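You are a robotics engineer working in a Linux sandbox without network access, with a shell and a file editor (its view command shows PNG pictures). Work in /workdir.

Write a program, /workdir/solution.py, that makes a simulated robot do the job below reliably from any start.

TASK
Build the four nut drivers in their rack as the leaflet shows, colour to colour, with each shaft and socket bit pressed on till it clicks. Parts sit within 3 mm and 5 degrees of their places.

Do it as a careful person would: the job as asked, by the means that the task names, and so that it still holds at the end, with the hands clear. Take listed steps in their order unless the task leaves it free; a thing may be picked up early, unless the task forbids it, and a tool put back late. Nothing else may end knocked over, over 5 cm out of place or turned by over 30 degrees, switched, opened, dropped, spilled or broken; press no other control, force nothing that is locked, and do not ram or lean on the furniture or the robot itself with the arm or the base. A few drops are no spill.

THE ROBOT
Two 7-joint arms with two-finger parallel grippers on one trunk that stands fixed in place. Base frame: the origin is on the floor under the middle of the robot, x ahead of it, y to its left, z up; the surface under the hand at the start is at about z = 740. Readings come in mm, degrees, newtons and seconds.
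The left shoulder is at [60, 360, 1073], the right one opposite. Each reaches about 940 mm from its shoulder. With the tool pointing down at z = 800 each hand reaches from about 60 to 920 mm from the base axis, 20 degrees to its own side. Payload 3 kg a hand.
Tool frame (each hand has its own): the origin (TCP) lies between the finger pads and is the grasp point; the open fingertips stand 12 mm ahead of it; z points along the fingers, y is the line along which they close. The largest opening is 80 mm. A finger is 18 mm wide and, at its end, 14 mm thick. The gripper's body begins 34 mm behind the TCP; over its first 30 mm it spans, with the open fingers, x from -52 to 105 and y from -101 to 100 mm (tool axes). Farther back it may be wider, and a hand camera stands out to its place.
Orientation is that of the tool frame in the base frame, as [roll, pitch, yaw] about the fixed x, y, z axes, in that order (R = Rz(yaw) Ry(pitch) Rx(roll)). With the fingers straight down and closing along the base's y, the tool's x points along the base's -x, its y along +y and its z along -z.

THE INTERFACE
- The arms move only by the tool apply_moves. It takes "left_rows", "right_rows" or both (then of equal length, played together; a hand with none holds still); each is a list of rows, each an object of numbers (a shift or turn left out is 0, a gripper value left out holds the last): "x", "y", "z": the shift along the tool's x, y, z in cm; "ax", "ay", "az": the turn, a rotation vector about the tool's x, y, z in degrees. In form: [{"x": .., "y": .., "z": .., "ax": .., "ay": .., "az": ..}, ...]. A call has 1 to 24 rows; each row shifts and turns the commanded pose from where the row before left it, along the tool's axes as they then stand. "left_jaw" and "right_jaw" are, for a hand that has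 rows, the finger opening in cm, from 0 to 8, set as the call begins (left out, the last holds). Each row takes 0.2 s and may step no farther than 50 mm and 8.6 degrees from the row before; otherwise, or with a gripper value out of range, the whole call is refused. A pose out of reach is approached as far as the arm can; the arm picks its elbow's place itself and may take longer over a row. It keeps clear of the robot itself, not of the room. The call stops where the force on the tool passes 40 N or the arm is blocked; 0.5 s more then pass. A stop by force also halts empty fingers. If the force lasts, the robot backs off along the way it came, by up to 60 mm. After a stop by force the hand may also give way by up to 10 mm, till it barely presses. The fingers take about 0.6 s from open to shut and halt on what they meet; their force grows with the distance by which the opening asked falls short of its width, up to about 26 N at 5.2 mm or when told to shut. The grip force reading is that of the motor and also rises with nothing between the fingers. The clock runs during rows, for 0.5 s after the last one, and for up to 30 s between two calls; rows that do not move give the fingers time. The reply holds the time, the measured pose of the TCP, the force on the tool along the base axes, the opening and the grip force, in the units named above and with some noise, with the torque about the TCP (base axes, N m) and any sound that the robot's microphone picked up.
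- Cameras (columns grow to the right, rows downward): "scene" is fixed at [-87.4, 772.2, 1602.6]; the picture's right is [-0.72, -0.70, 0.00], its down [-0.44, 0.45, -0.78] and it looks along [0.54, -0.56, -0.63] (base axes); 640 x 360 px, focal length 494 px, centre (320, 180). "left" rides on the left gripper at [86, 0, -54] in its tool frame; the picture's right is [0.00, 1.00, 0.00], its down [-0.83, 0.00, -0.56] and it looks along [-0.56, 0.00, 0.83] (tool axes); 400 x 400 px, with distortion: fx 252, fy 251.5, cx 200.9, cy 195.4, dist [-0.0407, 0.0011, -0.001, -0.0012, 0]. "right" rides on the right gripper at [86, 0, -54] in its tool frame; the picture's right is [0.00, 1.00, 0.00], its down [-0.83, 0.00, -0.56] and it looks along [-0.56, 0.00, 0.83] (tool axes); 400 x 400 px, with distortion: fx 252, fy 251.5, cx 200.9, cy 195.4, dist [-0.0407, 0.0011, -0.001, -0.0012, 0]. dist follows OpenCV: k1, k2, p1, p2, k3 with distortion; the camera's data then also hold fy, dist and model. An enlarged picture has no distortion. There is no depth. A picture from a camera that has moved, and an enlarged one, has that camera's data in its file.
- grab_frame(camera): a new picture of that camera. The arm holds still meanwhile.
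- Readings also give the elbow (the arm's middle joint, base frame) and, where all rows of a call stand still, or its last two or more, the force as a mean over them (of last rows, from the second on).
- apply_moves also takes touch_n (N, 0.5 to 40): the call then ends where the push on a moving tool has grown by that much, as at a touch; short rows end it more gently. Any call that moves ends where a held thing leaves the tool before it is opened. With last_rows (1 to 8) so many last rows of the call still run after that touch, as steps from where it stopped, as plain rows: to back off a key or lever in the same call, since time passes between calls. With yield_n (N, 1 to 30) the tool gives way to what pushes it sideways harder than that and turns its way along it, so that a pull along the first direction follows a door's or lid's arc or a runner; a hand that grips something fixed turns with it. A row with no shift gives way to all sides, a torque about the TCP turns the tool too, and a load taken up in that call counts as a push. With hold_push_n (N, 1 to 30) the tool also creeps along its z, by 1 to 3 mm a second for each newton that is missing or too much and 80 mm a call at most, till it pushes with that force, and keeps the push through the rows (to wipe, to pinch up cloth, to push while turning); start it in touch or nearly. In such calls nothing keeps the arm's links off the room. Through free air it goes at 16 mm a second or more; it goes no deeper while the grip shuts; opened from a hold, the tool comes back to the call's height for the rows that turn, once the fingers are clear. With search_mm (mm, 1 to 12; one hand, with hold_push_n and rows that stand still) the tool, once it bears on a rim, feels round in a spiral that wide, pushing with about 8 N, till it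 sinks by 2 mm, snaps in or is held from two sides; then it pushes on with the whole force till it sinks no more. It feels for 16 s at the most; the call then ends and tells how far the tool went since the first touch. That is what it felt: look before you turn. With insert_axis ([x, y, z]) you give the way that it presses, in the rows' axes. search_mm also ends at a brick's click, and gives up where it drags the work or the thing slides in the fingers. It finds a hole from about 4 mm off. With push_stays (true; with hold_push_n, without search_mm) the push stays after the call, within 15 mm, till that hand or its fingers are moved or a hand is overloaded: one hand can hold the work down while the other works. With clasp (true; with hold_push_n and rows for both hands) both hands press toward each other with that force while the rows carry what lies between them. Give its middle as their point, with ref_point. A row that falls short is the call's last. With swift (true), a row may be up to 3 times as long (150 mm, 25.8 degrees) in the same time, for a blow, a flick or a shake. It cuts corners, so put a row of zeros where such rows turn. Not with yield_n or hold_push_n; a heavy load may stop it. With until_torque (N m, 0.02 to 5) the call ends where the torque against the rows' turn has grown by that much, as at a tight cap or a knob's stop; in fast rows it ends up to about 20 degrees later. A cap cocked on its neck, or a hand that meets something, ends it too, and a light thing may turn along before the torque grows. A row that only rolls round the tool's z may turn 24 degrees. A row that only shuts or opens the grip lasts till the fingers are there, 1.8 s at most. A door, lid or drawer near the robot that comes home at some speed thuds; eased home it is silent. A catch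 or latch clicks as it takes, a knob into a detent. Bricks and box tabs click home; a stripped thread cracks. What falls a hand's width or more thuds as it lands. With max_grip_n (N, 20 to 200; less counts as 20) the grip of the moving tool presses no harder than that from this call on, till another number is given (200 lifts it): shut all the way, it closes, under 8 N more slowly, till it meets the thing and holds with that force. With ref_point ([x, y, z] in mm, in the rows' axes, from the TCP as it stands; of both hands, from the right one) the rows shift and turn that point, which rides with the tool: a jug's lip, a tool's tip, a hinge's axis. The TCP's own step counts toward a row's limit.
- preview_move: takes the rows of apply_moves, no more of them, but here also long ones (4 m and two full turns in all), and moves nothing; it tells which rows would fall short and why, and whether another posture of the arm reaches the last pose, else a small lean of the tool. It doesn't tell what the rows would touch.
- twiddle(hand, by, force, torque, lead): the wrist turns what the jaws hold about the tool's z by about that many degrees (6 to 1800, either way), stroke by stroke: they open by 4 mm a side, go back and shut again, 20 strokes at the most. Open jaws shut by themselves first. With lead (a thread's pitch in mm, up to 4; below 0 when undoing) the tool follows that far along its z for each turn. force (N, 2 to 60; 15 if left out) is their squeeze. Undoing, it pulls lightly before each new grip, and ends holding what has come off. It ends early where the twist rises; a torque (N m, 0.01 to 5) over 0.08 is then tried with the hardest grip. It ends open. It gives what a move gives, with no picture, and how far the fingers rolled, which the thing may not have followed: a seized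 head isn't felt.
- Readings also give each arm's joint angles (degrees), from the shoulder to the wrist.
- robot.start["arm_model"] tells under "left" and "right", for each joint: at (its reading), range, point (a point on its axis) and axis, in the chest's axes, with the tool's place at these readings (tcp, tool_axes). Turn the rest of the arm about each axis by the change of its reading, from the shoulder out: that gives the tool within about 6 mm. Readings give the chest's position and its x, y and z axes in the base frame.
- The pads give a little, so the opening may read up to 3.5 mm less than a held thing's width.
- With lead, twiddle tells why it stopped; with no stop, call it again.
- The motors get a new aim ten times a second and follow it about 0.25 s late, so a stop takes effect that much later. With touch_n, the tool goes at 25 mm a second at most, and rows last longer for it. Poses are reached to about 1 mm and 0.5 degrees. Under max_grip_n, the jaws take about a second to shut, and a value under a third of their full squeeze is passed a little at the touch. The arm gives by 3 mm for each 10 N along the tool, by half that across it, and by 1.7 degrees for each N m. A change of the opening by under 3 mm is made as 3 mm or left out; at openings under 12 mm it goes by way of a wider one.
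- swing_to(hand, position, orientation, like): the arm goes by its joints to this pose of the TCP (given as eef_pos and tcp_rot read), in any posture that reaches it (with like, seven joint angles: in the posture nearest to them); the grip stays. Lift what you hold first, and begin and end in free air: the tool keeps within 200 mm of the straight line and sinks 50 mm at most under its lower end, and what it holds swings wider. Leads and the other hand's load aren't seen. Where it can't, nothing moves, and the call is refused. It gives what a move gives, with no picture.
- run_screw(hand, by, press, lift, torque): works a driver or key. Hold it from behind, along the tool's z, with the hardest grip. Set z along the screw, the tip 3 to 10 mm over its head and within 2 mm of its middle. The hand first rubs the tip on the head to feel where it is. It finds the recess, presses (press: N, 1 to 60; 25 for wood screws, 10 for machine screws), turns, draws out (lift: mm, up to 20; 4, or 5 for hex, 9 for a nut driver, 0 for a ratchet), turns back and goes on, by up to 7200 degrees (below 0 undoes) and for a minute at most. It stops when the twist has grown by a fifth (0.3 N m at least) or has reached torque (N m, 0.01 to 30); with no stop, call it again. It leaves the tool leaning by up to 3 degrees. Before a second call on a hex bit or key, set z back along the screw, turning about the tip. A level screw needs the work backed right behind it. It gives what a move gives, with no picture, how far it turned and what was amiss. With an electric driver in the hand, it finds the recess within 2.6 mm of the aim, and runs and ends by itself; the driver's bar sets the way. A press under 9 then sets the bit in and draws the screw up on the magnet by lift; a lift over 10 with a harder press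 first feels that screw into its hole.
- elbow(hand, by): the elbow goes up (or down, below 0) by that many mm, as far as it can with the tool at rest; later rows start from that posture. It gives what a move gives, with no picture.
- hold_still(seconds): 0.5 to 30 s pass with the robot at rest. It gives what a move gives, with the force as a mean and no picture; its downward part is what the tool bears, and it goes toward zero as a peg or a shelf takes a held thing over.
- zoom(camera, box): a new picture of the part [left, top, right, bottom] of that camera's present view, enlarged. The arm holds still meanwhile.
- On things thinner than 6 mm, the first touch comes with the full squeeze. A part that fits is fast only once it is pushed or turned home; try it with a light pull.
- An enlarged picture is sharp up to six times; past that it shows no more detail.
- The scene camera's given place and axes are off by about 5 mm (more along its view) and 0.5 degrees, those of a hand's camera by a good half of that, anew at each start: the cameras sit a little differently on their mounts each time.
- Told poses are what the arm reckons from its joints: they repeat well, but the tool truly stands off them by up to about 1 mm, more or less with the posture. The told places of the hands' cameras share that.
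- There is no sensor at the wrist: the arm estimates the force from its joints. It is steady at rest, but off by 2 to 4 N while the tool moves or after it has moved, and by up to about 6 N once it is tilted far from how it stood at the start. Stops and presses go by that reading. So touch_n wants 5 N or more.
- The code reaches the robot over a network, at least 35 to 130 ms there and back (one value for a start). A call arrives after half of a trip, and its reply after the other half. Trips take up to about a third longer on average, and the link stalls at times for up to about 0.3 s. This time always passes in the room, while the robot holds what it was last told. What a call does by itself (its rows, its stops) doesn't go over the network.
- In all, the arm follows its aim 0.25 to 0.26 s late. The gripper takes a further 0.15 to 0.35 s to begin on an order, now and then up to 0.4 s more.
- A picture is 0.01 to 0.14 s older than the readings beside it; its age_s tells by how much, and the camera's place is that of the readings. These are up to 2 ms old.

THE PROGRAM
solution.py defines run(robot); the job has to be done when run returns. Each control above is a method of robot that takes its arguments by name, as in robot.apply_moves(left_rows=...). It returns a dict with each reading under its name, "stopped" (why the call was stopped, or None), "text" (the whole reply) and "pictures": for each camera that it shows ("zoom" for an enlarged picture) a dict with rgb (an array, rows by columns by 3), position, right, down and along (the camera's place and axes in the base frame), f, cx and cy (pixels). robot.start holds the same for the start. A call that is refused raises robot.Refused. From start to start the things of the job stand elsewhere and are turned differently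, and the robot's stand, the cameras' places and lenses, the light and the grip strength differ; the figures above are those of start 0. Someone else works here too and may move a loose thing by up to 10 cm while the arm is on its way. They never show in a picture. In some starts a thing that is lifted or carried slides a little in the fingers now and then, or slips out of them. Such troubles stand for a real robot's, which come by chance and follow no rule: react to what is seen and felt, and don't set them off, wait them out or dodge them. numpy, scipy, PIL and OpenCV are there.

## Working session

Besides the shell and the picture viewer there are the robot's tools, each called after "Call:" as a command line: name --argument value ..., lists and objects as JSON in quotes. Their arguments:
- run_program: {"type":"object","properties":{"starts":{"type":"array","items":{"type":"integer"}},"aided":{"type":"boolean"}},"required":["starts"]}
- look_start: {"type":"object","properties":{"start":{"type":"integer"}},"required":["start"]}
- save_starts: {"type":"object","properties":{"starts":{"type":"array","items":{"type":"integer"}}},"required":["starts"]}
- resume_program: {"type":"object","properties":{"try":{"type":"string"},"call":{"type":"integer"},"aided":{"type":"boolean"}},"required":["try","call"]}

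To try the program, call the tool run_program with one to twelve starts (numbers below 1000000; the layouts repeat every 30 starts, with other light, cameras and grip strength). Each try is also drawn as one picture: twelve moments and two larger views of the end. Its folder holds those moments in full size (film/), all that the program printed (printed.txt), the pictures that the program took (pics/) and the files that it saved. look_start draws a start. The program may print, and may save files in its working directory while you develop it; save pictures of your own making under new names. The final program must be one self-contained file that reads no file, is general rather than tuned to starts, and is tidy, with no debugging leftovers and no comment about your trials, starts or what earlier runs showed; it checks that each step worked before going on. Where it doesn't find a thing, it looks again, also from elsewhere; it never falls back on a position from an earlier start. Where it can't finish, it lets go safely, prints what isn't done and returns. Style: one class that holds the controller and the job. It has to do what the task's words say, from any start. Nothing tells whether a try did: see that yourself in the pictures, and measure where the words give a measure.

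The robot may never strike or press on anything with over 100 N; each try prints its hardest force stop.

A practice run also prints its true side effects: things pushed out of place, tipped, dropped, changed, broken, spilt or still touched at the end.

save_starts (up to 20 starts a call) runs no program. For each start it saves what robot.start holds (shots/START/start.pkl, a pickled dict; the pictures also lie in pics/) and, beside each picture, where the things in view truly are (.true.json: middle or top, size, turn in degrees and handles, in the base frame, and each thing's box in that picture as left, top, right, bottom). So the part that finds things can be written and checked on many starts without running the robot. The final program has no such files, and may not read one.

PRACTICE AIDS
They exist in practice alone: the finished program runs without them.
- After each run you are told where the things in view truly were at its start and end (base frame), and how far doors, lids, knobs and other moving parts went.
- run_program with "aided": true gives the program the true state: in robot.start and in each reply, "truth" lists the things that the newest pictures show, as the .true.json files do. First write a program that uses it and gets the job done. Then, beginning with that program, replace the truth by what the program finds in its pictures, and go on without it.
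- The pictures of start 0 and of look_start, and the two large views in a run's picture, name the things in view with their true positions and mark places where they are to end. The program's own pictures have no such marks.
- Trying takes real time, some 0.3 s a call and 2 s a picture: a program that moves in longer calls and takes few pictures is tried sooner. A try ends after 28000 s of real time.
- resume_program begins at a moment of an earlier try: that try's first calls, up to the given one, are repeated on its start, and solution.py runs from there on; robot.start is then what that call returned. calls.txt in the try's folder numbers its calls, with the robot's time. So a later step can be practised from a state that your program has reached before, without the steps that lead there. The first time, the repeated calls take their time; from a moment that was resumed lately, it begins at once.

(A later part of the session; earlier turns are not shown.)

```bash
cd /workdir && cat src/a_geom.py src/c_arm.py src/d_base.py
```

```text
"""Builds the four nut drivers in their rack: handles, then shafts, then socket bits.

Lengths are in mm, angles in degrees, forces in N. A pose is a pair (position, rotation matrix), or a stack of such.
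A part's own z runs from its base, the end that goes in first (butt, round pin, square hole), to its top.
"""
import itertools
from types import SimpleNamespace

import cv2
import numpy as np
from scipy.optimize import least_squares
from scipy.spatial.transform import Rotation

EX, EY, EZ = np.eye(3)
LEVEL = EX, EY
SIDE = {'left': 1, 'right': -1}
OTHER = {'left': 'right', 'right': 'left'}
COLOURS = ('yellow', 'green', 'red', 'blue')
KINDS = ('handle', 'shaft', 'bit')

# The kit. Places are given from the middle of the board's top, or from the middle of the rack's foot.
TABLE, BOARD_TOP = 740, 749
BOARD = (-120, -315, -9), (120, 315, 0)
STAND = (-94, 38, 0), (-66, 232, 35)
RACK = ((-22, -128, 0), (22, 128, 46)), ((-42, -140, 0), (42, 140, 4.5))
PEG_Y = -60, -110, -160, -210
CRADLE_Y = {'red': -275, 'yellow': 210, 'green': -210, 'blue': 275}
STAND_Y = {'red': 160, 'yellow': 60, 'green': 210, 'blue': 110}
HOLE_Y = {'red': 96, 'yellow': 32, 'green': -32, 'blue': -96}
HOLE_RADIUS, HOLE_FLOOR, RACK_TOP = 13.8, 13, 46
HOVER = 45
GIVE = .3
BIT_RADIUS = {'red': 6.1, 'yellow': 6.85, 'green': 7.65, 'blue': 9.1}

# Heights along each kind of part: its length, the middle of its colour, how far it goes in, and its base's height in
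# a finished driver; where it is gripped from the top, from the side with the top left free, and just to be moved.
SIZES = {'handle': SimpleNamespace(length=92, middle=41, depth=33, base=0,
                                   top_grip=81, side_grips=(55, 45, 35, 25), any_grips=(46, 34, 58, 20, 80)),
         'shaft': SimpleNamespace(length=96, middle=47, depth=32, base=60,
                                  top_grip=64, side_grips=(39, 32), any_grips=(47, 39, 55, 31, 63, 85)),
         'bit': SimpleNamespace(length=25, middle=11, depth=8, base=148,
                                top_grip=25, side_grips=(1.3,), any_grips=(12.5, 6.5, 18.5, 1.5, 23.5))}


# ---------------------------------------------------------------- geometry

def unit(v):
    v = np.asarray(v, float)
    return v / np.maximum(np.linalg.norm(v, axis=-1, keepdims=True), 1e-12)


def turn(axis, degrees):
    return Rotation.from_rotvec(unit(axis) * np.asarray(degrees, float)[..., None], degrees=True).as_matrix()


def rotvec(R):
    return Rotation.from_matrix(R).as_rotvec(degrees=True)


def angle(a, b):
    return np.degrees(np.arccos(np.clip((unit(a) * unit(b)).sum(-1), -1, 1)))


def frame(z, y):
    """The rotation with the given z axis and a y axis as near to y as can be."""
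    z = unit(z)
    x = unit(np.cross(y + 1e-6 * np.roll(y, 1, -1), z))
    return np.stack(np.broadcast_arrays(x, np.cross(z, x), z), -1)


def compose(a, b):
    return a[0] + (a[1] @ b[0][..., None])[..., 0], a[1] @ b[1]


def inverse(a):
    R = a[1].swapaxes(-1, -2)
    return -(R @ a[0][..., None])[..., 0], R


def shifted(pose, by):
    return pose[0] + by, pose[1]


def backed(pose, by):
    """A tool pose drawn back along its fingers."""
    return shifted(pose, -by * pose[1][..., 2])


def apart(a, b, mm=2, degrees=1):
    return np.linalg.norm(a[0] - b[0]) > mm or np.linalg.norm(rotvec(a[1].T @ b[1])) > degrees


def some(poses, which):
    return poses[0][which], poses[1][which]


def ranked(merit, most):
    """The indices of the best merits, without those that are -inf."""
    return np.argsort(-merit)[:min(most, np.isfinite(merit).sum())]


def best_of(poses, merit):
    return [some(poses, k) for k in ranked(merit, 10)]


def to_world(pose, points):
    return np.asarray(points, float) @ pose[1].T + pose[0]


def to_local(pose, points):
    return (np.asarray(points, float) - pose[0]) @ pose[1]


def aligned(pairs):
    """The pose on the board's top that best takes the first point of each pair to the second."""
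    own, seen = (np.array(points) * (1, 1, 0) for points in zip(*pairs))
    R = Rotation.align_vectors(np.vstack([seen - seen.mean(0), EZ]), np.vstack([own - own.mean(0), EZ]))[0].as_matrix()
    return seen.mean(0) - R @ own.mean(0) + BOARD_TOP * EZ, R


def circle(n):
    a = np.arange(n) * 2 * np.pi / n
    return np.column_stack([np.cos(a), np.sin(a), np.zeros(n)])


def grid(*values):
    """All combinations of the values, as one flat array for each."""
    return [a.ravel() for a in np.meshgrid(*(np.array(v, float) for v in values), indexing='ij')]


DOWN = frame(-EZ, EY)
ORIGIN = np.zeros(3), np.eye(3)
PARK = {hand: (np.array([400, 560 * side, 1060.]), DOWN) for hand, side in SIDE.items()}


def profile(kind, colour):
    """A part's outline as rows of (height, radius, whether the stretch up to the next row is coloured)."""
    r = BIT_RADIUS[colour]
    handle = [(0, 0, 1), (.02, 11, 1), (2, 13, 1), (69, 13, 1), (74, 11.4, 1), (78, 11.4, 1), (82, 13, 0),
              (90, 13, 1), (91.98, 10.8, 1), (92, 0, 0)]
    shaft = [(0, 0, 0), (.02, 2, 0), (1.5, 3.5, 0), (32, 3.5, 1), (32.02, 5.9, 1), (62, 5.9, 1), (64, 3.8, 0),
             (80, 3.8, 0), (82.5, 5.8, 0), (88, 5.8, 0), (88.02, 3.7, 0), (94, 3.7, 0), (95.98, 2.2, 0), (96, 0, 0)]
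    bit = [(0, 0, 0), (.02, r - .7, 0), (.7, r, 0), (3, r, 1), (19, r, 0), (24.3, r, 0), (24.98, r - .7, 0), (25, 0, 0)]
    driver = handle[:-1] + [(s + 60, q, c) for s, q, c in shaft[4:]]
    return np.array({'handle': handle, 'shaft': shaft, 'bit': bit, 'driver': driver}[kind], float)


def bounds(shape):
    """The box round a turned shape, as a list of one (low corner, high corner)."""
    length, r = shape[:, :2].max(0)
    return [((-r, -r, 0), (r, r, length))]


def gripper_boxes(width):
    """The hand as boxes (low corner, high corner) in the tool frame, for one opening or several.

    The first six are the fingers, from their tips up."""
    finger = np.array([((-9, 0, -5), (9, 14, 12)), ((-10, 7, -16), (10, 21, -5)), ((-10.5, 7, -34), (10.5, 27, -16))])
    body = [((-20, -101, -60), (20, 101, -34)), ((-31, -101, -108), (31, 101, -60)), ((-52, -16, -83), (-20, 16, -47)),
            ((74, -14, -84), (108, 14, -52)), ((30, -14, -100), (84, 14, -72)), ((-43, -88, -148), (43, 43, -108)),
            ((-43, -43, -260), (43, 43, -148))]
    shut = np.sort([box * (1, side, 1) for box in finger for side in (1, -1)] + body, 1)
    return shut + np.multiply.outer(width / 2, np.outer([1, -1] * 3 + [0] * len(body), EY)[:, None])


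def solids(pose, boxes):
    """Boxes in the frame of a pose as solids in the room: rows of (middle, half sizes, three axes)."""
    boxes, axes = np.asarray(boxes, float), pose[1].swapaxes(-1, -2)
    middles = boxes.mean(-2) @ axes + pose[0][..., None, :]
    rows = np.empty(middles.shape[:-1] + (5, 3))
    rows[..., 0, :], rows[..., 1, :], rows[..., 2:, :] = middles, np.ptp(boxes, axis=-2) / 2, axes[..., None, :, :]
    return rows


def tops(rows):
    """How high each solid reaches."""
    return rows[:, 0, 2] + (rows[:, 1] * abs(rows[:, 2:, 2])).sum(1)


def rods(a, b, radius, before=0, beyond=0):
    """A square rod from each point a to its point b, as sets of one solid."""
    length = np.linalg.norm(b - a, axis=-1)[..., None, None, None]
    return solids((a, frame(b - a, EZ)), [(-radius, -radius, -before), (radius, radius, beyond)] + length * [0 * EZ, EZ])


def clearance(sets, others, enough=40):
    """How far each set of solids stays from the other solids at least; below 0 where they overlap."""
    result = np.full(len(sets), float(enough))
    for other in others:
        outside = np.maximum(abs((sets[..., 0, :] - other[0]) @ other[2:].T) - other[1], 0)
        near = np.nonzero(np.linalg.norm(outside, axis=-1) < np.linalg.norm(sets[..., 1, :], axis=-1) + enough)
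        rows = sets[near]
        if not len(rows):
            continue
        # Two boxes are as far apart as their shadows on any line; face normals and edge crossings are the lines to try.
        own, its = rows[:, 2:], np.broadcast_to(other[2:], rows[:, 2:].shape)
        lines = unit(np.concatenate([own, its, np.cross(own[:, :, None], its[:, None]).reshape(-1, 9, 3) + 1e-9], 1))
        gap = (abs(lines @ (rows[:, 0] - other[0])[..., None]) - abs(lines @ own.swapaxes(1, 2)) @ rows[:, 1, :, None])[..., 0]
        np.minimum.at(result, near[0], (gap - abs(lines @ other[2:].T) @ other[1]).max(1))
    return result


# ---------------------------------------------------------------- arms

def arm_chain(start, hand):
    arm, chest = start['arm_model'][hand], np.array(start['chest position'], float)
    axes = np.array(start['chest axes'], float)
    tool = Rotation.from_matrix((np.array(arm['tool_axes']) @ axes).T).as_matrix()
    joint_axes = unit(np.array(arm['axis']) @ axes)
    return SimpleNamespace(rest=np.radians(arm['at']), limits=np.radians(arm['range']), axes=joint_axes,
                           skews=np.array([np.cross(np.eye(3), a) for a in joint_axes]),
                           points=np.array(arm['point']) @ axes + chest, tool=(np.array(arm['tcp']) @ axes + chest, tool))


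def forward(chain, q):
    """Tool positions and rotations, joint points and joint axes for rows of joint angles."""
    R, t, points, axes = np.tile(np.eye(3), (len(q), 1, 1)), np.zeros((len(q), 3)), [], []
    for a, point, axis, K in zip((q - chain.rest).T[..., None, None], chain.points, chain.axes, chain.skews):
        points.append(R @ point + t)
        axes.append(R @ axis)
        R = R @ (np.eye(3) + np.sin(a) * K + (1 - np.cos(a)) * (K @ K))
        t = points[-1] - R @ point
    return R @ chain.tool[0] + t, R @ chain.tool[1], np.stack(points, 1), np.stack(axes, 1)


def solve(chain, poses, q, rounds=32):
    """Joint angles near q for a stack of poses, and how many degrees they stay off their limits (-1: out of reach)."""
    for k in range(rounds):
        at, R, points, axes = forward(chain, q)
        error = np.hstack([(poses[0] - at) / 300, np.radians(rotvec(poses[1] @ R.swapaxes(1, 2)))])
        J = np.concatenate([np.cross(axes, at[:, None] - points) / 300, axes], 2)
        pull = (chain.rest - q) * (.5 if k < rounds - 8 else 0) * (np.arange(7) < 6)
        left = error - np.einsum('nji,nj->ni', J, pull)
        step = pull + (J @ np.linalg.solve(J.swapaxes(1, 2) @ J + 1e-3 * np.eye(6), left[..., None]))[..., 0]
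        step *= np.minimum(1, .4 / np.maximum(1e-9, abs(step).max(1, keepdims=True)))
        q = np.clip(q + step, *chain.limits.T)
    margin = np.degrees(np.minimum(q - chain.limits[:, 0], chain.limits[:, 1] - q)).min(1)
    return q, np.where(np.linalg.norm(error, axis=1) < .003, margin, -1)


def postures(chain, poses):
    """The best posture for each of a stack of poses, and its margin."""
    n = len(poses[0])
    q = np.tile(chain.rest, (3 * n, 1))
    q[:, 6] = np.tile(chain.limits[6].mean() + np.radians([-105, 0, 105]), n)
    q, margin = solve(chain, some(poses, np.arange(3 * n) // 3), q)
    best = 3 * np.arange(n) + margin.reshape(-1, 3).argmax(1)
    return q[best], margin[best]


def forearms(chain, q):
    """The forearm and wrist in each posture, as sets of solids."""
    _, R, points, axes = forward(chain, q)
    wrist, hinge = points[:, 4], axes[:, 5]
    return np.concatenate([solids((wrist, frame(wrist - points[:, 3], hinge)), [((-60, -65, -450), (60, 130, 35))]),
                           solids((wrist, frame(R[..., 2], hinge)), [((-135, -55, -80), (50, 55, 50))])], 1)


class Setback(Exception):
    """A step did not work out."""


class Builder:
    """Drives the two arms and does the job."""

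    def __init__(self, robot):
        self.robot, self.now = robot, dict(robot.start)
        self.aim = {hand: self.pose(hand) for hand in SIDE}
        self.chain = {hand: arm_chain(robot.start, hand) for hand in SIDE}
        self.lens = {}
        for hand in SIDE:
            picture = robot.start['pictures'][hand]
            camera = np.array(picture['position']), np.column_stack([picture[k] for k in ('right', 'down', 'along')])
            self.lens[hand] = SimpleNamespace(mount=compose(inverse(self.pose(hand)), camera), f=picture['f'],
                                              centre=np.array([picture['cx'], picture['cy']]), trim=ORIGIN)
        self.sounds = ''
        self.board = self.rack = None
        self.clutter = np.zeros((0, 5, 3))
        self.held = {hand: None for hand in SIDE}
        # A part's state is 'unseen', 'loose', 'held' or 'seated'.
        self.parts = {(kind, colour): model(kind, colour, state='unseen', clicked=False, searches=0, trouble='')
                      for kind in KINDS for colour in COLOURS}

    # ------------------------------------------------------------ readings and plain moves

    def pose(self, hand):
        return (np.array(self.now[hand + '_eef_pos'], float),
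                Rotation.from_euler('xyz', self.now[hand + '_tcp_rot'], degrees=True).as_matrix())

    def width(self, hand):
        return self.now[hand + '_width']

    def joints(self, hand):
        return np.radians([self.now[hand + '_joint angles']])

    def command(self, hand, control, /, **arguments):
        """One call that moves a hand. Returns why it was stopped, or None; notices a part that has left the fingers."""
        reply = control(**arguments)
        self.now.update(reply)
        self.sounds += str(reply.get('heard') or '')
        for holder, hold in self.held.items():
            if hold and self.width(holder) < 5:
                self.held[holder], self.aim[hand] = None, self.pose(hand)
                if not self.held[OTHER[holder]]:
                    hold.part.pose, hold.part.state = posed(hold.part, self.pose(holder)[0] * (1, 1, 0) + TABLE * EZ, EX), 'unseen'
                raise Setback('it slipped out of the fingers')
        return reply['stopped']

    def play(self, hand, rows, **options):
        return self.command(hand, self.robot.apply_moves, **{hand + '_rows': rows}, **options)

    def swing(self, hand, goal, q):
        """Goes through rows of joint angles to a pose; by halves, if one swing would stray or tilt a held part too far."""
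        (p, R), direct = forward(self.chain[hand], q)[:2], forward(self.chain[hand], np.linspace(q[0], q[-1], len(q)))[0]
        wide = (np.linalg.norm(p - np.linspace(p[0], p[-1], len(p)), axis=1).max() > 170 or min(p[0, 2], p[-1, 2]) - p[:, 2].min() > 35
                or np.linalg.norm(p - direct, axis=1).max() > 14 or self.held[hand] and angle(R[1:, :, 2], R[:-1, :, 2]).sum() > 55)
        if not wide:
            try:
                stopped = self.command(hand, self.robot.swing_to, hand=hand, position=goal[0].tolist(), like=np.degrees(q[-1]).tolist(),
                                       orientation=Rotation.from_matrix(goal[1]).as_euler('xyz', degrees=True).tolist())
            except self.robot.Refused:
                self.log('swing refused', np.degrees(q[0]), np.degrees(q[-1]))
            else:
                self.aim[hand] = self.pose(hand)
                if stopped or apart(self.pose(hand), goal, 5, 3):
                    raise Setback(f'the {hand} hand was stopped: {stopped}')
                self.aim[hand] = goal
                return
        if len(q) < 3:
            raise Setback(f'the {hand} arm finds no way')
        half = len(q) // 2
        self.swing(hand, (p[half], R[half]), q[:half + 1])
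        self.swing(hand, goal, q[half:])

    def drive(self, hand, *poses, step=45., pause=0, **options):
        """Moves straight through the poses, step mm a row at most. Returns why it was stopped, or None."""
        rows, path = [], [self.aim[hand]]
        for p, R in list(poses) + [(poses or path)[-1]] * pause:
            p0, R0 = path[-1]
            swing = rotvec(R0.T @ R)
            n = int(max(np.linalg.norm(p - p0) / step, np.linalg.norm(swing) / 8.5)) + 1
            for k in range(1, n + 1):
                shift = path[-1][1].T @ (p - p0) / n / 10
                rows.append(dict(zip(('x', 'y', 'z', 'ax', 'ay', 'az'), map(float, (*shift, *swing / n)))))
                path.append((p0 + (p - p0) * k / n, R0 @ turn(swing, np.linalg.norm(swing) * k / n)))
        pressing = 'hold_push_n' in options
        for first in range(0, len(rows), 24):
            stopped = self.play(hand, rows[first:first + 24], **options)
            (p, R), (at, Rat) = path[min(first + 24, len(rows))], self.pose(hand)
            short = not pressing and apart((p, R), (at, Rat), 10, 5)
            if stopped or short:
                break
        # The rows count from the commanded pose, which the readings follow only loosely, and the arm gives under a push.
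        if stopped:
            self.aim[hand] = at, Rat
        elif pressing or short or np.linalg.norm(at - p) > 3:
            push = -Rat[:, 2] @ self.now[hand + '_contact_force']
            self.aim[hand] = backed((at, Rat), -GIVE * push * (push > 5))
        else:
            gain, twist = .3 + .4 * min(1, np.linalg.norm(p - path[0][0]) / 200), rotvec(R.T @ Rat)
            self.aim[hand] = p + gain * (at - p), R @ turn(twist, .25 * np.linalg.norm(twist))
        return stopped or ('the arm fell short' if short else None)

    def move(self, hand, *poses, **options):
        """A drive that has to arrive."""
        stopped = self.drive(hand, *poses, **options)
        if stopped:
            raise Setback(f'the {hand} hand was stopped: {stopped}')

    def settle(self, hand, pose, within=.5):
        """Goes to a nearby pose, again and again till the hand reads close to it."""
        for _ in range(5):
            self.move(hand, pose, step=12)
            if np.linalg.norm((self.pose(hand)[0] - pose[0])[:2]) < within:
                return

    def draw_back(self, hand, by):
        self.move(hand, backed(self.aim[hand], min(by, 12)), step=6)
        if by > 12:
            self.move(hand, backed(self.aim[hand], by - 12), step=20)

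    def jaws(self, hand, opening):
        if abs(self.width(hand) - opening) > 1.5:
            self.play(hand, [{'x': 0.}], **{hand + '_jaw': float(np.clip(opening, 0, 80)) / 10})

    # ------------------------------------------------------------ cameras

    def view(self, hand, picture):
        rgb, centre = picture['rgb'], np.array([picture['cx'], picture['cy']], float)
        if picture.get('dist') is not None:
            lens, plain = (np.array([[picture['f'], 0, centre[0]], [0, fy, centre[1]], [0, 0, 1]])
                           for fy in (picture.get('fy', picture['f']), picture['f']))
            rgb = cv2.undistort(rgb, lens, np.array(picture['dist'], float), None, plain)
        grown = np.array([-1, 1])[:, None]
        screens = [solids(self.pose(hand), gripper_boxes(self.width(hand))[:6] + .3 * grown),
                   solids(self.pose(OTHER[hand]), gripper_boxes(self.width(OTHER[hand])) + 1.5 * grown)]
        if self.rack:
            screens += [solids(self.rack, [((-22, -128, 0), (22, 128, RACK_TOP - 2))]), solids(self.board, [STAND])]
        told = np.array(picture['position']), np.column_stack([picture[k] for k in ('right', 'down', 'along')])
        eye, R = compose(compose(self.pose(hand), self.lens[hand].trim), compose(inverse(self.pose(hand)), told))
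        return SimpleNamespace(rgb=rgb.astype(np.float32), f=picture['f'], centre=centre, eye=eye, axes=R.T, channels={},
                               doubt=.4, screens=np.concatenate(screens))

    def glance(self, hand):
        return self.view(hand, self.robot.grab_frame(camera=hand)['pictures'][hand])

    def close_up(self, hand, points, rim):
        """An enlarged picture that holds the points with rim mm around them."""
        lens, points = self.lens[hand], np.atleast_2d(points)
        eye, R = compose(self.pose(hand), lens.mount)
        camera = SimpleNamespace(eye=eye, axes=R.T, f=lens.f, centre=lens.centre)
        pixels = project(camera, points)
        low, high = pixels.min(0), pixels.max(0)
        size = int(np.clip((high - low).max() + 2 * rim * scale(camera, points.mean(0)), 64, 400))
        left, top = np.clip((low + high - size) / 2, 0, 400 - size).astype(int).tolist()
        return self.view(hand, self.robot.zoom(camera=hand, box=[left, top, left + size, top + size])['pictures']['zoom'])

    def calibrate(self, hand):
        """Finds how a camera sits off its told place, by the hand's own black pads and two rack holes seen from both sides."""
        lines = np.array([[(6.4, 9.7, 11.7), (8.7, 9, -5.3), EY], [(8.7, 7.8, -5.4), (-8.5, 7.8, -5.3), EY],
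                          [(6.4, 9.6, 11.6), (6.4, 0, 11.6), EZ], [(-8.5, 7.8, -5.2), (-8.5, 0, -5.2), -EZ]])
        lines[:, :2, 1] += self.width(hand) / 2
        sightings, sides = [], [1, -1]
        for yaw in (0, 180):
            self.travel(hand, (to_world(self.rack, (0, 64 * SIDE[hand], 270)), turn(EZ, yaw) @ DOWN))
            pose, doubt = self.pose(hand), (np.eye(3), (4, 4, 4), (.01, .01, .01))
            for side in sides.copy():
                pad = model('lines', 'dark', pose, doubt, lines=lines * (1, side, 1), pivot=lines[0, 1] * (1, side, 1))
                if self.sight(pad, self.close_up(hand, to_world(pose, pad.lines[:, 0]), 7), 7, pose, sightings):
                    sides.remove(side)
            holes = [model('rack', 'dark', self.rack, doubt, holes=[y], pivot=np.array([0, y, RACK_TOP]))
                     for y in HOLE_Y.values() if y * SIDE[hand] > 0]
            view = self.close_up(hand, [middle(hole) for hole in holes], 30)
            for hole in holes:
                self.sight(hole, view, 12, pose, sightings)

        def misses(x):
            R, rack = turn(x[3:6], np.linalg.norm(x[3:6])), (self.rack[0] + (*x[6:8], 0), turn(EZ, x[8]) @ self.rack[1])
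            spots = [thing.pivot if thing.kind == 'lines' else to_local(at, to_world(rack, thing.pivot)) for thing, at, _ in sightings]
            return np.concatenate([np.cross(R @ sight, spot - eye - x[:3]) / (.1 if thing.kind == 'lines' else .3)
                                   for (thing, _, sight), spot in zip(sightings, spots)] + [x / (3, 3, 3, .4, .4, .4, 20, 20, 5)])

        eye = self.lens[hand].mount[0]
        result = least_squares(misses, np.zeros(9), loss='soft_l1', f_scale=3)
        x = result.x
        self.log('calibrate', hand, x, len(sightings), result.fun)
        R = turn(x[3:6], np.linalg.norm(x[3:6]))
        self.lens[hand].trim = eye + x[:3] - R @ eye, R

    @staticmethod
    def sight(thing, view, reach, pose, sightings):
        """Notes the direction, in the frame of the tool at a pose, in which a thing shows; tells whether it does."""
        slide(thing, view, reach)
        fit([thing], [view])
        if quality(thing) > .5:
            sightings.append((thing, pose, unit(middle(thing) - view.eye) @ pose[1]))
        return quality(thing) > .5
```

```bash
cd /workdir && cat src/g_job.py | head -300
```

```text
    # ------------------------------------------------------------ taking a part and laying it down

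    @staticmethod
    def grasps(part, direct, step):
        """Ways to grip a resting part, as arrays: the tool's pose, its merit, how far it may stay back from there,
        the height gripped, the width there, and the width that the fingers have to straddle.

        A direct grip leads on to the part's place: it is at the top, or leaves the top free for the other hand."""
        size, axis, thick = SIZES[part.kind], part.pose[1][:, 2], thickness(part)
        if abs(axis[2]) > .7:
            heading, pitch, offset = grid(range(0, 360, 15), *([[0], [0]] if direct else [range(-36, 37, step), (0, -5, 5)]))
            R = frame(-np.sign(axis[2]) * axis, EY) @ turn(EZ, heading) @ turn(EY, pitch)
            height = size.top_grip if axis[2] > 0 else size.length - size.top_grip - 3
            merit, slack, width, span = -abs(pitch) / 8, 0, thick, thick
        else:
            down, heights = unit(axis * axis[2] - EZ), size.side_grips if direct else size.any_grips
            skews = [skew for skew in range(0, 360, 15) if abs(skew % 180 - 90) > 50 or part.kind == 'bit']
            roll, pitch, skew, height = grid(range(-20, 21, 10), (0, -10, -20) if direct else range(-36, 37, step),
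                                             [0] if direct else skews, heights)
            R = frame(down, np.cross(axis, down)) @ turn(EX, roll) @ turn(EZ, skew) @ turn(EY, pitch)
            cosine, sine = abs(turn(EZ, skew)[:, 0, :2].T)
            merit = -(abs(roll) + abs(pitch)) / 8 - 12 * sine * cosine - sine - 10 * (abs(sine - .75) < .15) - 8 * abs(height - heights[0]) / size.length
            slack = 8.9 + 5 * abs(np.tan(np.radians(pitch))) * (not direct)
            # A bit may also be gripped from end to end, and then a little beside its axis.
            endwise = sine > .9
            offset = (height - heights[0]) / 2 * endwise
            height, width = np.where(endwise, heights[0], height), np.where(endwise, size.length, thick)
            span = np.minimum(size.length * sine + thick * cosine, (thick + 18 * sine) / (cosine + 1e-6))
        merit, slack, height, width, span = np.broadcast_arrays(merit - abs(offset) / 3, slack, height, width, span)
        return (to_world(part.pose, np.outer(height, EZ)) + offset[:, None] * R[..., 0], R), merit, slack, height, width, span

    def plan(self, part, direct, finished=False, step=12):
        """The best grasp of a resting part that a hand can make without touching anything else, or None."""
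        room = np.concatenate([self.ground(), self.things([part], finished)])
        low = tops(room) < middle(part)[2]
        poses, *values = self.grasps(part, direct, step)
        which, gap = grid(range(len(values[0])), (6, 4, 2.5))
        poses, (worth, slack, height, width, span) = some(poses, which.astype(int)), (value[which.astype(int)] for value in values)
        opening = span + 2 * gap
        tips = np.concatenate([gripper_boxes(opening)[:, :2], gripper_boxes(width)[:, :2]], 2)
        closing = np.stack([tips.min(2), tips.max(2)], 2)
        # The fingertips go as far past the part's axis as what lies under them allows.
        back, deep = np.minimum(2., slack), np.ones(len(slack), bool)
        while deep.any():
            deep[deep] = clearance(solids(backed(some(poses, deep), back[deep, None]), closing[deep]), room[low], 2) < 1.35
            back += .5 * deep
            deep &= back <= slack
        poses, gaps = backed(poses, back[:, None]), np.where(back <= slack, 12., 0)
        swept = solids(poses, gripper_boxes(opening) - [HOVER * EZ, 0 * EZ])
        for sets, others, factor in ((solids(poses, closing), ~low, 4), (swept[:, :2], ~low, 1), (swept[:, 2:], slice(None), 1)):
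            gaps[gaps > 2] = np.minimum(gaps[gaps > 2], factor * clearance(sets[gaps > 2], room[others], 12))
        worth = worth - (6 - gap) ** 2 / 3 + 5 * np.log(np.maximum(gaps, 1) / 12) - back / 3 - angle(poses[1][..., 2], -EZ) / 12
        best, upright = None, part.pose[1][2, 2] > .7
        for hand in SIDE:
            merit = np.where(gaps > 2, worth - np.linalg.norm(poses[0] - self.chain[hand].points[0], axis=1) / 150, -np.inf)
            if direct:
                merit += self.docking(hand if upright else OTHER[hand], part)[1]
            for by in (0, HOVER):
                merit = self.ease(hand, backed(poses, by), merit, np.concatenate([room, self.parked(OTHER[hand])]), 200)
            k = merit.argmax()
            if merit[k] > (best.merit if best else -np.inf):
                best = SimpleNamespace(merit=merit[k], hand=hand, grip=compose(inverse(some(poses, k)), part.pose),
                                       opening=opening[k], height=height[k], width=width[k])
        return best if best or direct or finished or step < 12 else self.plan(part, direct, step=4)

    def pick(self, part, direct):
        """Grips a part and lifts it; returns the hand."""
        for _ in range(3):
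            plan = self.plan(part, direct)
            if not plan:
                raise Setback('no hand gets at it')
            hand, before = plan.hand, middle(part)
            self.log('plan', part, hand, direct, plan.merit, compose(part.pose, inverse(plan.grip)), plan.opening, plan.height, plan.grip[0])
            self.park(OTHER[hand])
            self.travel(hand, backed(compose(part.pose, inverse(plan.grip)), HOVER))
            self.jaws(hand, plan.opening)
            self.confirm(part, hand)
            if np.linalg.norm(middle(part) - before) < 4:
                break
        grasp = compose(part.pose, inverse(plan.grip))
        self.settle(hand, backed(grasp, 20 + SIZES[part.kind].length - plan.height if part.pose[1][2, 2] > .7 else 24))
        self.reach_for(hand, grasp)
        self.grip(hand, part, plan.height, plan.width)
        self.held[hand].direct = direct
        self.draw_back(hand, HOVER)
        return hand

    def confirm(self, part, hand):
        """Makes sure that a part still rests where it is thought to."""
        axis, play = part.pose[1][:, 2], .6 * SIZES[part.kind].length
        view, before = self.close_up(hand, ends(part), 15 + play / 2), part.pose
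        if abs(axis[2]) < .1 or self.on_seat(part):
            slide(part, view, 12 if self.on_seat(part) else play, self.standing(), axis)
        if not self.refit(part, view, 12):
            part.pose, part.state = before, 'unseen'
            raise Setback('it is not where it was')

    def reach_for(self, hand, grasp):
        """The last stretch to a grasp, ending at any touch."""
        for _ in range(2):
            if not self.drive(hand, grasp, step=3, touch_n=8) or np.linalg.norm(self.pose(hand)[0] - grasp[0]) < 1.5:
                return
            self.say(hand, 'touched')
            self.draw_back(hand, 6)
        self.mistrust(grasp[0])
        raise Setback('the fingers met something')

    def mistrust(self, point):
        """Has the parts that lie round a point looked for afresh."""
        for part in self.standing():
            if abs(part.pose[1][2, 2]) < .5 and np.linalg.norm(middle(part) - point) < 110:
                part.state = 'unseen'

    def grip(self, hand, part, height, width):
        """Shuts the fingers on a part, which they centre and square up."""
        self.jaws(hand, 0)
        self.say(hand, 'grip')
        if not width - 4 < self.width(hand) < width + 1.5:
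            self.jaws(hand, width + 10)
            if part.state == 'loose':
                part.state = 'unseen'
            raise Setback('the fingers missed it')
        pose = self.pose(hand)
        axis = unit(part.pose[1][:, 2] @ pose[1] * (EY if width > thickness(part) else EX + EZ))
        base = to_local(pose, to_world(part.pose, height * EZ)) * (1, 0, 1) - height * axis
        self.held[hand], part.state = SimpleNamespace(part=part, grip=(base, frame(axis, EY + EZ)), direct=True), 'held'

    def release(self, hand):
        """Lets go of what a hand holds, and draws the hand back."""
        hold, self.held[hand] = self.held[hand], None
        self.jaws(hand, self.width(hand) + 10)
        self.draw_back(hand, HOVER)
        return hold.part

    def put_down(self, hand):
        """Lays a held part on a free spot of the board, from where it can be taken directly even when all else is built."""
        hold = self.held[hand]
        part, size, axis = hold.part, SIZES[hold.part.kind], hold.grip[1][:, 2]
        x, y, heading = grid(range(-100, -19, 16), range(-290, 291, 20), (0, 30, -30, 90, -90))
        spots, spin = to_world(self.board, np.column_stack([x, y, 0 * x])), self.board[1] @ turn(EZ, heading)
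        standing = abs(axis[2]) > .7
        R = spin @ (DOWN @ frame(np.sign(axis[2]) * axis, EY).T if standing else frame(EX, -EZ) @ frame(axis, EZ).T)
        rise = (size.length if standing else thickness(part)) / 2
        poses = spots + rise * EZ - R @ to_world(hold.grip, size.length / 2 * EZ), R
        again = spots + (2 * rise if standing else 15) * EZ - spin[..., 0] * (size.length / 2 - size.side_grips[0]) * (not standing), spin @ DOWN
        gaps = np.minimum(clearance(self.hand_solids(hand, poses, 50), self.things(), 20),
                          clearance(solids(again, gripper_boxes(40)), self.things([part], True), 20))
        merit = np.where(gaps > 4, gaps / 2 - abs(heading) / 30 - np.hypot(x + 50, y) / 60, -np.inf)
        self.park(OTHER[hand])
        room = np.concatenate([self.ground(), self.things()])
        fetch = np.max([self.ease(h, again, merit, room, 200) + self.docking(h if standing and axis[2] < 0 else OTHER[h], part)[1]
                        for h in SIDE], 0)
        merit = self.ease(hand, poses, np.maximum(fetch, merit - 100), self.room(hand), 200)
        pose = shifted(self.travel(hand, *best_of(shifted(poses, 30 * EZ), merit)), -30 * EZ)
        self.check_grip(hand)
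        pose = shifted(pose, EZ * (BOARD_TOP + rise - to_world(compose(pose, hold.grip), size.length / 2 * EZ)[2]))
        self.log('put down', pose, merit.max())
        if self.drive(hand, shifted(pose, 5 * EZ), step=4, touch_n=10):
            self.mistrust(pose[0])
        self.drive(hand, shifted(pose, -2 * EZ), step=1, touch_n=6)
        self.say(hand, 'down')
        part.pose, part.state = compose((np.array([*self.pose(hand)[0][:2], pose[0][2]]), pose[1]), hold.grip), 'loose'
        self.release(hand)
        self.confirm(part, hand)

    def plan_shove(self, part):
        """The best way to push a lying part by one end into the open: the hand, its pose at that end, and two directions,
        along the part and on from there. None if there is none."""
        room, length = np.concatenate([self.ground(), self.things([part])]), SIZES[part.kind].length
        end, aside, veer, stroke, yaw, pitch = grid((-1, 1), (0, -6, 6, -9, 9), (0, -12, 12, -25, 25), (40, 85, 130), (0, 180), range(-36, 37, 6))
        centre, along = ends(part).mean(0), np.outer(end, unit(part.pose[1][:, 2] * (1, 1, 0)))
        floor, push = self.floor(centre), (turn(EZ, veer) @ along[..., None])[..., 0] * stroke[:, None]
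        R, rise = frame(-EZ, along) @ turn(EZ, yaw) @ turn(EY, pitch), floor - centre[2] + 2.2 + 9 * abs(np.sin(np.radians(pitch)))
        touch = backed((centre - along * (length / 2 + 14) + aside[:, None] * np.cross(EZ, along) + np.outer(rise, EZ), R), 12)
        start, walls = shifted(touch, -12 * along), room[tops(room) > floor + 2]
        body = part.pose[0], frame(part.pose[1][:, 2], EZ)
        core = rods(*ends(part), .7 * part.shape[1, 1])
        gaps = np.where(clearance(solids(shifted(touch, 5 * along), gripper_boxes(0)[:2]), core) < -1, 12., 0)
        before = min(0, clearance(solids(body, bounds(part.shape))[None], walls)[0])
        for share in np.linspace(0, 1, 7):
            gaps[clearance(solids(shifted(body, share * push), bounds(part.shape)), walls) < before - 1.5] = 0
        for poses in [backed(start, by) for by in (HOVER, 20, 0)] + [shifted(touch, share * push) for share in np.linspace(0, 1, 7)]:
            gaps[gaps > 1.5] = np.minimum(gaps[gaps > 1.5], clearance(solids(some(poses, gaps > 1.5), gripper_boxes(0)), room, 12))
        free = clearance(solids(shifted(body, push), bounds(part.shape)), walls, 35)
        merit = free - stroke / 15 - (abs(pitch) + abs(veer) + abs(aside)) / 6
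        merit[(gaps <= 1.5) | (to_local(self.board, centre + push)[:, 0] < -165)] = -np.inf
        options = []
        for hand in SIDE:
            worth = merit
            for poses in (backed(start, HOVER), shifted(touch, push)):
                worth = self.ease(hand, poses, worth, np.concatenate([room, self.parked(OTHER[hand])]), 200)
            options.append((worth.max(), hand, worth.argmax()))
        worth, hand, k = max(options)
        return (hand, some(touch, k), along[k], push[k]) if np.isfinite(worth) else None

    def shove(self, part):
        """Pushes a part that cannot be gripped into the open, with shut fingers."""
        plan, before = abs(part.pose[1][2, 2]) < .5 and self.plan_shove(part), middle(part)
        if not plan:
            raise Setback('no hand gets at it')
        hand, touch, along, push = plan
        self.log('shove', part, plan)
        self.park(OTHER[hand])
        self.travel(hand, backed(shifted(touch, -12 * along), HOVER))
        self.confirm(part, hand)
        if np.linalg.norm(middle(part) - before) < 6:
            touch = shifted(touch, middle(part) - before)
            self.jaws(hand, 0)
            self.settle(hand, backed(shifted(touch, -12 * along), 30))
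            self.reach_for(hand, shifted(touch, -12 * along))
            part.pose, part.state = shifted(part.pose, push), 'unseen'
            self.drive(hand, touch, shifted(touch, push), step=4, touch_n=10)
            self.say(hand, 'shoved')
            self.move(hand, shifted(self.aim[hand], -5 * unit(push)))
            self.draw_back(hand, HOVER)

    # ------------------------------------------------------------ from hand to hand

    def meeting(self, giver, opening):
        """The best poses for a hand to hold out its part to the other one: low, near, and well back from the table's edge."""
        part, grip = self.held[giver].part, self.held[giver].grip
        x, y, z, heading, pitch = grid(range(-130, 71, 50), range(-360, 361, 60), (135, 160, 190, 230, 270, 310), (90, 70, 50), (88, 75, 60))
        poses = to_world(self.board, np.column_stack([x, y, z])), turn(EZ, -SIDE[giver] * heading) @ turn(EY, -pitch) @ DOWN
        detour = sum(np.linalg.norm((poses[0] - end)[:, :2], axis=1) for end in (self.pose(giver)[0], self.seat(part)))
        room, merits = np.concatenate([self.ground(), self.things()]), []
        for side in (1, -1):
            takes = compose(compose(poses, grip), (SIZES[part.kind].top_grip * EZ, frame(-EZ, side * np.cross(EZ, grip[1][1]))))
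            gaps = np.minimum(clearance(self.hand_solids(giver, poses), room),
                              clearance(solids(takes, gripper_boxes(opening)), room))
            merit = -z / 25 + np.minimum(x, 0) / 25 - detour / 100 - angle(takes[1][..., 2], -EZ) / 15 + gaps / 10
            merit = self.ease(giver, poses, np.where(gaps > 25, merit, -np.inf), room, 1200)
            merits.append(self.ease(OTHER[giver], takes, merit, room, 300))
        merit, result = np.max(merits, 0), np.full(len(x), -np.inf)
        for k in ranked(merit, 40):
            way = merit[k] > result.max() and self.route(giver, some(poses, k))
            if way:
                corners = np.array([self.pose(giver)[0], way[0][0], way[1][0], poses[0][k]])
                result[k] = merit[k] - (corners[:, 2].max() - corners[3, 2] + corners[[0, 3], 0].min() - corners[:, 0].min()) / 25
        self.log('meeting', best_of(poses, result)[:1], result.max())
        return best_of(poses, result)

    def check_grip(self, hand):
        """Looks how far a held part has slid along its own axis; returns the view."""
        pose, hold = self.pose(hand), self.held[hand]
        part = hold.part
        part.pose = compose(pose, hold.grip)
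        view, axis, merits = self.close_up(hand, ends(part), 22), part.pose[1][:, 2], {}
        for by in (-6, 0, 6) if part.kind == 'bit' else range(-24, 13, 6):
            guess = model(part.kind, part.colour, shifted(part.pose, by * axis), (pose[1], (1.5, .4, 1.5), (.3, 1, .3)))
            slide(guess, view, 3, self.standing(), axis)
            fit([guess], [view], self.standing())
            merits[quality(guess) + .08 * (by == 0)] = (middle(guess) - middle(part)) @ axis if by else 0
        self.log('slid', part, merits[max(merits)], max(merits))
        part.pose = shifted(part.pose, merits[max(merits)] * axis)
        hold.grip = compose(inverse(pose), part.pose)
        return view

    def look_at_offer(self, giver):
        """Places a held part by both cameras, as the other hand has to reckon with it."""
        pose, hold = self.pose(giver), self.held[giver]
        part = hold.part
        views = [self.check_grip(giver), self.close_up(OTHER[giver], ends(part), 18)]
        told = views[1].eye
        align(views[1], part, 6, self.standing())
        part.doubt = pose[1], (2, .6, 2), (.5, 4, .5)
        fit([part], views, self.standing())
        self.log('offered', part, compose(inverse(pose), part.pose)[0] - hold.grip[0], compose(inverse(pose), part.pose)[1][:, 2], views[1].fitted_eye - told)
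        if quality(part) < .25:
            raise Setback('it does not show between the fingers')
        hold.grip = compose(inverse(pose), part.pose)
        part.pose = shifted(part.pose, told - views[1].fitted_eye)

    def hand_over(self, giver):
        """Passes a part to the other hand, which takes it by its top; returns that hand."""
        taker, hold = OTHER[giver], self.held[giver]
        part, size = hold.part, SIZES[hold.part.kind]
        opening = thickness(part) + 13
        self.park(taker)
        self.travel(giver, *self.meeting(giver, opening))
        pose = self.pose(giver)
        part.pose = compose(pose, hold.grip)

        def grasp(side):
            axis = part.pose[1][:, 2]
            return to_world(part.pose, size.top_grip * EZ), frame(-axis, side * np.cross(axis, pose[1][:, 1]))

        side = max((1, -1), key=lambda side: postures(self.chain[taker], some(grasp(side), None))[1][0])
        self.jaws(taker, opening)
        self.travel(taker, backed(grasp(side), HOVER + size.length - size.top_grip))
        self.look_at_offer(giver)
        self.settle(taker, backed(grasp(side), 16 + size.length - size.top_grip))
        self.reach_for(taker, grasp(side))
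        self.grip(taker, part, size.top_grip, thickness(part))
        self.release(giver)
        return taker

    # ------------------------------------------------------------ putting a part in

    def docking(self, hand, part):
```

```bash
cd /workdir && cat src/g_job.py | tail -n +301; cat dev.py x5.py
```

```text
        """The best way to turn a hand that puts a part in from above, and its merit."""
        heading, stack = np.arange(-180, 180, 15), [self.parts[kind, part.colour] for kind in KINDS]
        poses = np.tile(self.seat(part) + SIZES[part.kind].top_grip * EZ, (len(heading), 1)), turn(EZ, heading) @ DOWN
        gaps = clearance(solids(poses, gripper_boxes(thickness(part) + 12)), self.things(stack), 12)
        merit = np.where(gaps > 3, gaps / 2 - abs(heading + 45 * SIDE[hand]) / 15, -np.inf)
        for height in (0, SIZES[part.kind].depth + 30):
            merit = self.ease(hand, shifted(poses, height * EZ), merit, self.ground())
        return poses[1][merit.argmax()], merit.max()

    def target(self, part):
        """What a part goes into, as a thing to fit, and the middle of its mouth in that thing's frame."""
        if part.kind == 'handle':
            mouth = np.array([0, HOLE_Y[part.colour], RACK_TOP])
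            return model('rack', 'dark', self.rack, (np.eye(3), (2, 2, .2), (.05, .05, .05)), holes=[mouth[1]], pivot=mouth), mouth
        thing = model('handle' if part.kind == 'shaft' else 'driver', part.colour, self.parts['handle', part.colour].pose,
                      (np.eye(3), (2, 2, .5), (1.5, 1.5, .1)))
        return thing, thing.shape[-1, 0] * EZ

    def observe(self, hand, point):
        """Takes the other hand's camera to where it sees a point under this hand from the side; returns the hands that see it."""
        (p, R), observer = self.pose(hand), OTHER[hand]
        column = solids((p, np.eye(3)), [((-95, -95, 20), (95, 95, 200))])
        poses = self.vantage(observer, point, (18, 26, 35, 45), (260, 300, 350),
                             lambda sight: 12 * np.minimum(abs(sight @ R[:, 1]), .85) + 4 * SIDE[hand] * sight[:, 1],
                             (36, 24, 10), np.concatenate([self.room(observer), column]))
        self.jaws(observer, 80)
        arrived = self.attempt(self.travel, observer, *poses)
        self.log('observer', self.pose(observer), 0 if arrived else np.inf)
        return [hand, observer] if arrived else [hand]

    def compare(self, part, hands):
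        """Looks at a held part and what it goes into, and places both; returns where the part's base belongs."""
        target, mouth = self.target(part)
        below = {'handle': 0, 'shaft': 30, 'bit': 80}[part.kind]
        points = np.vstack([ends(part), to_world(target.pose, [mouth, mouth - below * EZ])])
        views = [self.close_up(hand, points, 20) for hand in hands]
        others = [other for other in self.standing() if other.colour != part.colour]
        slide(target, views[0], 7, others + [part], ways=LEVEL)
        slide(part, views[0], 7, others + [target])
        for view in views[1:]:
            align(view, target, 7, others + [part])
            slide(part, view, 7, others + [target])
        fit([part, target], views, others)
        self.log('compare', part, target, [v.fitted_eye - v.eye for v in views])
        if quality(target) < .35:
            self.review()
            raise Setback('its place does not look as it should')
        if quality(part) < .3:
            raise Setback('it does not show between the fingers')
        return to_world(target.pose, mouth - SIZES[part.kind].depth * EZ)

    def insert(self, hand):
        """Puts an upright part in its place, lets go and checks that it sits."""
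        hold = self.held[hand]
        part, depth = hold.part, SIZES[hold.part.kind].depth
        R, seat = self.docking(hand, part)[0], self.seat(part)

        def over(height):
            """The tool's pose that holds the part upright, so high over its seat."""
            axis = R @ hold.grip[1][:, 2]
            upright = turn(np.cross(axis, EZ), angle(axis, EZ)) @ R
            return seat + height * EZ - upright @ hold.grip[0], upright

        self.park(OTHER[hand])
        self.travel(hand, over(depth + 30))
        hands = self.observe(hand, seat + depth * EZ)
        for _ in range(3):
            self.check_grip(hand)
            self.move(hand, over(depth + 10), step=8)
            pose = self.pose(hand)
            part.pose, part.doubt = compose(pose, hold.grip), (pose[1], (1.5, .4, 1.5), (.3, 1, .3))
            seat = self.compare(part, hands)
            self.log('grip', compose(inverse(pose), part.pose)[0], hold.grip[0], compose(inverse(pose), part.pose)[1][:, 2], seat - self.seat(part))
            hold.grip = compose(inverse(pose), part.pose)
            self.settle(hand, over(depth + 2.5), .35)
            if self.press(hand, over):
                break
            self.move(hand, shifted(self.aim[hand], EZ * (over(depth + 6)[0] - self.aim[hand][0])), step=5)
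        else:
            hold.direct = part.kind == 'shaft'
            raise Setback('it does not go in')
        self.mark_seated(part)
        self.release(hand)
        if not self.sits(part, hands[::-1]):
            part.state = 'unseen'
            raise Setback('it does not sit')

    def press(self, hand, over):
        """Lowers a part into its place and presses it home; tells whether it got there."""
        part = self.held[hand].part
        depth, self.sounds = SIZES[part.kind].depth, ''

        def height():
            return self.pose(hand)[0][2] - over(0)[0][2]

        if not self.drive(hand, over(depth - 4), step=1, touch_n=6):
            self.drive(hand, over(-5), step=1 if part.kind == 'bit' else 2, touch_n=8)
        self.say(hand, 'touch %.1f' % height())
        if part.kind == 'handle':
            return height() < 3
        if 'snap' not in self.sounds and not -2.5 < height() < min(depth + 3, 22):
            return False
        if part.kind == 'bit':
            # The square hole takes the drive once in every quarter turn.
            limits, wrist = self.chain[hand].limits[6], self.joints(hand)[0, 6]
            spins = turn(EZ, np.sign(wrist - limits.mean()) * np.arange(4, 25, 4))
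            for _ in range(5):
                if height() < 4:
                    break
                (p, R), base = self.aim[hand], to_world(self.aim[hand], self.held[hand].grip[0])
                self.drive(hand, *[(base + spin @ (p - base), spin @ R) for spin in spins], hold_push_n=13)
                self.say(hand, 'turn %.1f' % height())
        for force in (22, 30):
            if 'snap' not in self.sounds and -3 < height() < depth * .6:
                self.drive(hand, pause=6, hold_push_n=force)
                self.say(hand, 'press %.1f' % height())
        part.clicked = 'snap' in self.sounds
        self.drive(hand, self.pose(hand))
        self.say(hand, 'eased %.1f' % height())
        return part.clicked

    # ------------------------------------------------------------ the job

    def holder(self):
        return next((hand for hand in SIDE if self.held[hand]), None)

    def move_aside(self, part):
        self.empty_hands()
        if self.plan(part, False):
            self.put_down(self.pick(part, False))
        else:
            self.shove(part)

    def build(self, part):
        """Brings a part to its place from whatever state it is in."""
        if part.state == 'held' and not self.held[self.holder()].direct:
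            self.empty_hands()
            part.state = 'unseen'
            self.search(part)
        elif part.state != 'held':
            self.empty_hands()
        if part.state == 'loose' and not self.plan(part, True):
            self.move_aside(part)
        if part.state == 'loose':
            self.pick(part, True)
        if part.state == 'held':
            hand = self.holder()
            self.insert(hand if self.held[hand].grip[1][2, 2] < -.8 else self.hand_over(hand))

    def back_off(self):
        """Draws the hands away from whatever they are near, empty ones first."""
        for hand in sorted(SIDE, key=lambda hand: bool(self.held[hand])):
            if clearance(self.hand_solids(hand, self.pose(hand))[None], self.room(hand))[0] < 12:
                self.draw_back(hand, HOVER)

    def attempt(self, step, *arguments):
        """Runs a step; tells whether it worked."""
        try:
            step(*arguments)
            return True
        except (Setback, self.robot.Refused) as why:
            self.log('SETBACK', step.__name__, why)
        if step != self.back_off:
            self.attempt(self.back_off)
        return False

    def find_lost(self):
        for part in self.parts.values():
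            if part.state == 'unseen' and part.searches < 3:
                self.attempt(self.search, part)

    def review(self):
        """Looks afresh where the rack stands, and whether all that was put in still sits."""
        self.find_rack()
        for part in self.inspect([part for part in self.parts.values() if part.state == 'seated']):
            part.state = 'unseen'

    def empty_hands(self):
        if self.holder():
            self.put_down(self.holder())

    def free_bits(self):
        """Lays out afresh each bit that the finished drivers would shut in."""
        for _, colour in itertools.product(range(2), COLOURS):
            self.find_lost()
            bit = self.parts['bit', colour]
            if bit.state == 'loose' and not self.plan(bit, True, True):
                now, later = (self.plan(bit, False, finished) for finished in (False, True))
                if not later or now and now.merit > later.merit + 3:
                    self.attempt(self.move_aside, bit)

    def assemble(self):
        """Puts in all the handles, then all the shafts, then all the bits, as far as they are not in yet."""
        for level, kind in enumerate(KINDS):
            if kind != 'bit':
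                self.free_bits()
            for _, colour, _ in itertools.product(range(2), COLOURS, range(4)):
                self.find_lost()
                part, below = self.parts[kind, colour], [self.parts[lower, colour] for lower in KINDS[:level]]
                if part.state in ('loose', 'held') and all(lower.state == 'seated' for lower in below):
                    self.attempt(self.build, part)
        self.attempt(self.empty_hands)

    def work(self):
        if any(self.attempt(self.survey) for _ in range(3)):
            for _ in range(2):
                self.assemble()
                self.attempt(self.review)
                if all(part.state == 'seated' for part in self.parts.values()):
                    break
        for hand in SIDE:
            self.attempt(self.park, hand)


# ======== development harness
import warnings; warnings.simplefilter('ignore')
import pickle, json, time, sys, copy, traceback
np.set_printoptions(precision=2, suppress=True, linewidth=220)
class Tap:
    def __init__(s, robot):
        s.r = robot; s.Refused = robot.Refused; s.start = dict(robot.start); s.n = 0; s.truth = {}
        s.take(robot.start)
    def take(s, r):
        for t in r.get('truth') or (): s.truth[t['name']] = t
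    def __getattr__(s, k):
        f = getattr(s.r, k)
        def g(**kw):
            s.n += 1; r = f(**kw); s.take(r)
            return r
        return g
def fmt(x):
    if isinstance(x, SimpleNamespace) and hasattr(x, 'kind'):
        return '<%s %s %s %s ax %s m %s>' % (x.colour, x.kind, getattr(x, 'state', ''), None if x.pose is None else middle(x), None if x.pose is None else x.pose[1][:, 2], [None if m is None else round(m, 2) for m in x.match])
    if isinstance(x, tuple) and len(x) == 2 and getattr(x[1], 'shape', 0) == (3, 3):
        return '(%s %s)' % (x[0], Rotation.from_matrix(x[1]).as_euler('xyz', degrees=True).round(1))
    if isinstance(x, (list, tuple)): return '[' + ' '.join(fmt(v) for v in x) + ']'
    if isinstance(x, (float, np.floating)): return '%.2f' % x
    return str(x)
LOG = open('log.txt', 'w') if __name__ != 'vt' and 'vt.py' not in sys.argv[0] else sys.stdout
class Dev(Builder):
    def __init__(s, robot):
        super().__init__(Tap(robot)); s.nv = 0
    def view(s, hand, picture):
        v = super().view(hand, picture); v.n = s.nv; v.hand = hand; s.nv += 1
        d = dict(vars(v)); d['rgb'] = cv2.imencode('.png', v.rgb.astype(np.uint8))[1]; d['channels'] = {}
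        d['world'] = s.state(); d['truth'] = s.robot.truth
        pickle.dump(d, open('v%03d.pkl' % v.n, 'wb'))
        return v
    def state(s):
        return {k: getattr(s, k) for k in ('board', 'rack', 'clutter', 'held', 'parts', 'lens', 'aim', 'chain')} | {'now': {k: v for k, v in s.now.items() if k != 'pictures'}}
    def log(s, tag, *a):
        tr = ''
        for x in a[:1]:
            if isinstance(x, SimpleNamespace) and hasattr(x, 'kind'):
                t = s.robot.truth.get('%s %s %s' % (x.colour, 'socket' if x.kind == 'bit' else 'driver', x.kind))
                if t and x.pose is not None: tr = ' TRUE %s tilt %s err %s' % (t['centre'], t['tilt'], ends(x).mean(0) - t['centre'])
        print('#%d v%d t%.0f %s:' % (s.robot.n, s.nv - 1, s.now['t'], tag), *[fmt(x) for x in a], tr, file=LOG, flush=True)
    def say(s, h, tag=''):
        n = s.now; s.log(tag, h, n[h + '_eef_pos'], n[h + '_tcp_rot'], 'F', n[h + '_contact_force'], 'w', n[h + '_width'], 'J', np.round(n[h + '_joint angles']).astype(int), s.sounds, (n['stopped'] or '')[:70])
    def swing(s, hand, pose, qs):
        q0, t, q, n0 = s.joints(hand)[0], s.now['t'], qs[-1], s.robot.n
        try: super().swing(hand, pose, qs)
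        finally:
            d = np.degrees(s.joints(hand) - q)[0]; late = s.now['t'] - t - np.degrees(abs(q - q0)).max() / 40
            if s.robot.n == n0 + 1 and (abs(d).max() > 10 or s.now['stopped']): s.say(hand, '  swing (IK diff %s late %.1f)' % (d.round(), late))
    def route(s, hand, goal):
        way = super().route(hand, goal)
        if not way: s.log('no way', hand, goal); pickle.dump((s.state(), hand, goal), open('noway%d.pkl' % s.robot.n, 'wb'))
        return way
def run(robot):
    d = Dev(robot)
    try: d.work()
    except Exception: traceback.print_exc(file=LOG); traceback.print_exc()
    print(' '.join('%s%s:%s' % (c[0], k[0], p.state) for (k, c), p in d.parts.items() if p.state != 'seated'), 't', d.now['t'], 'cpu', time.process_time())
```

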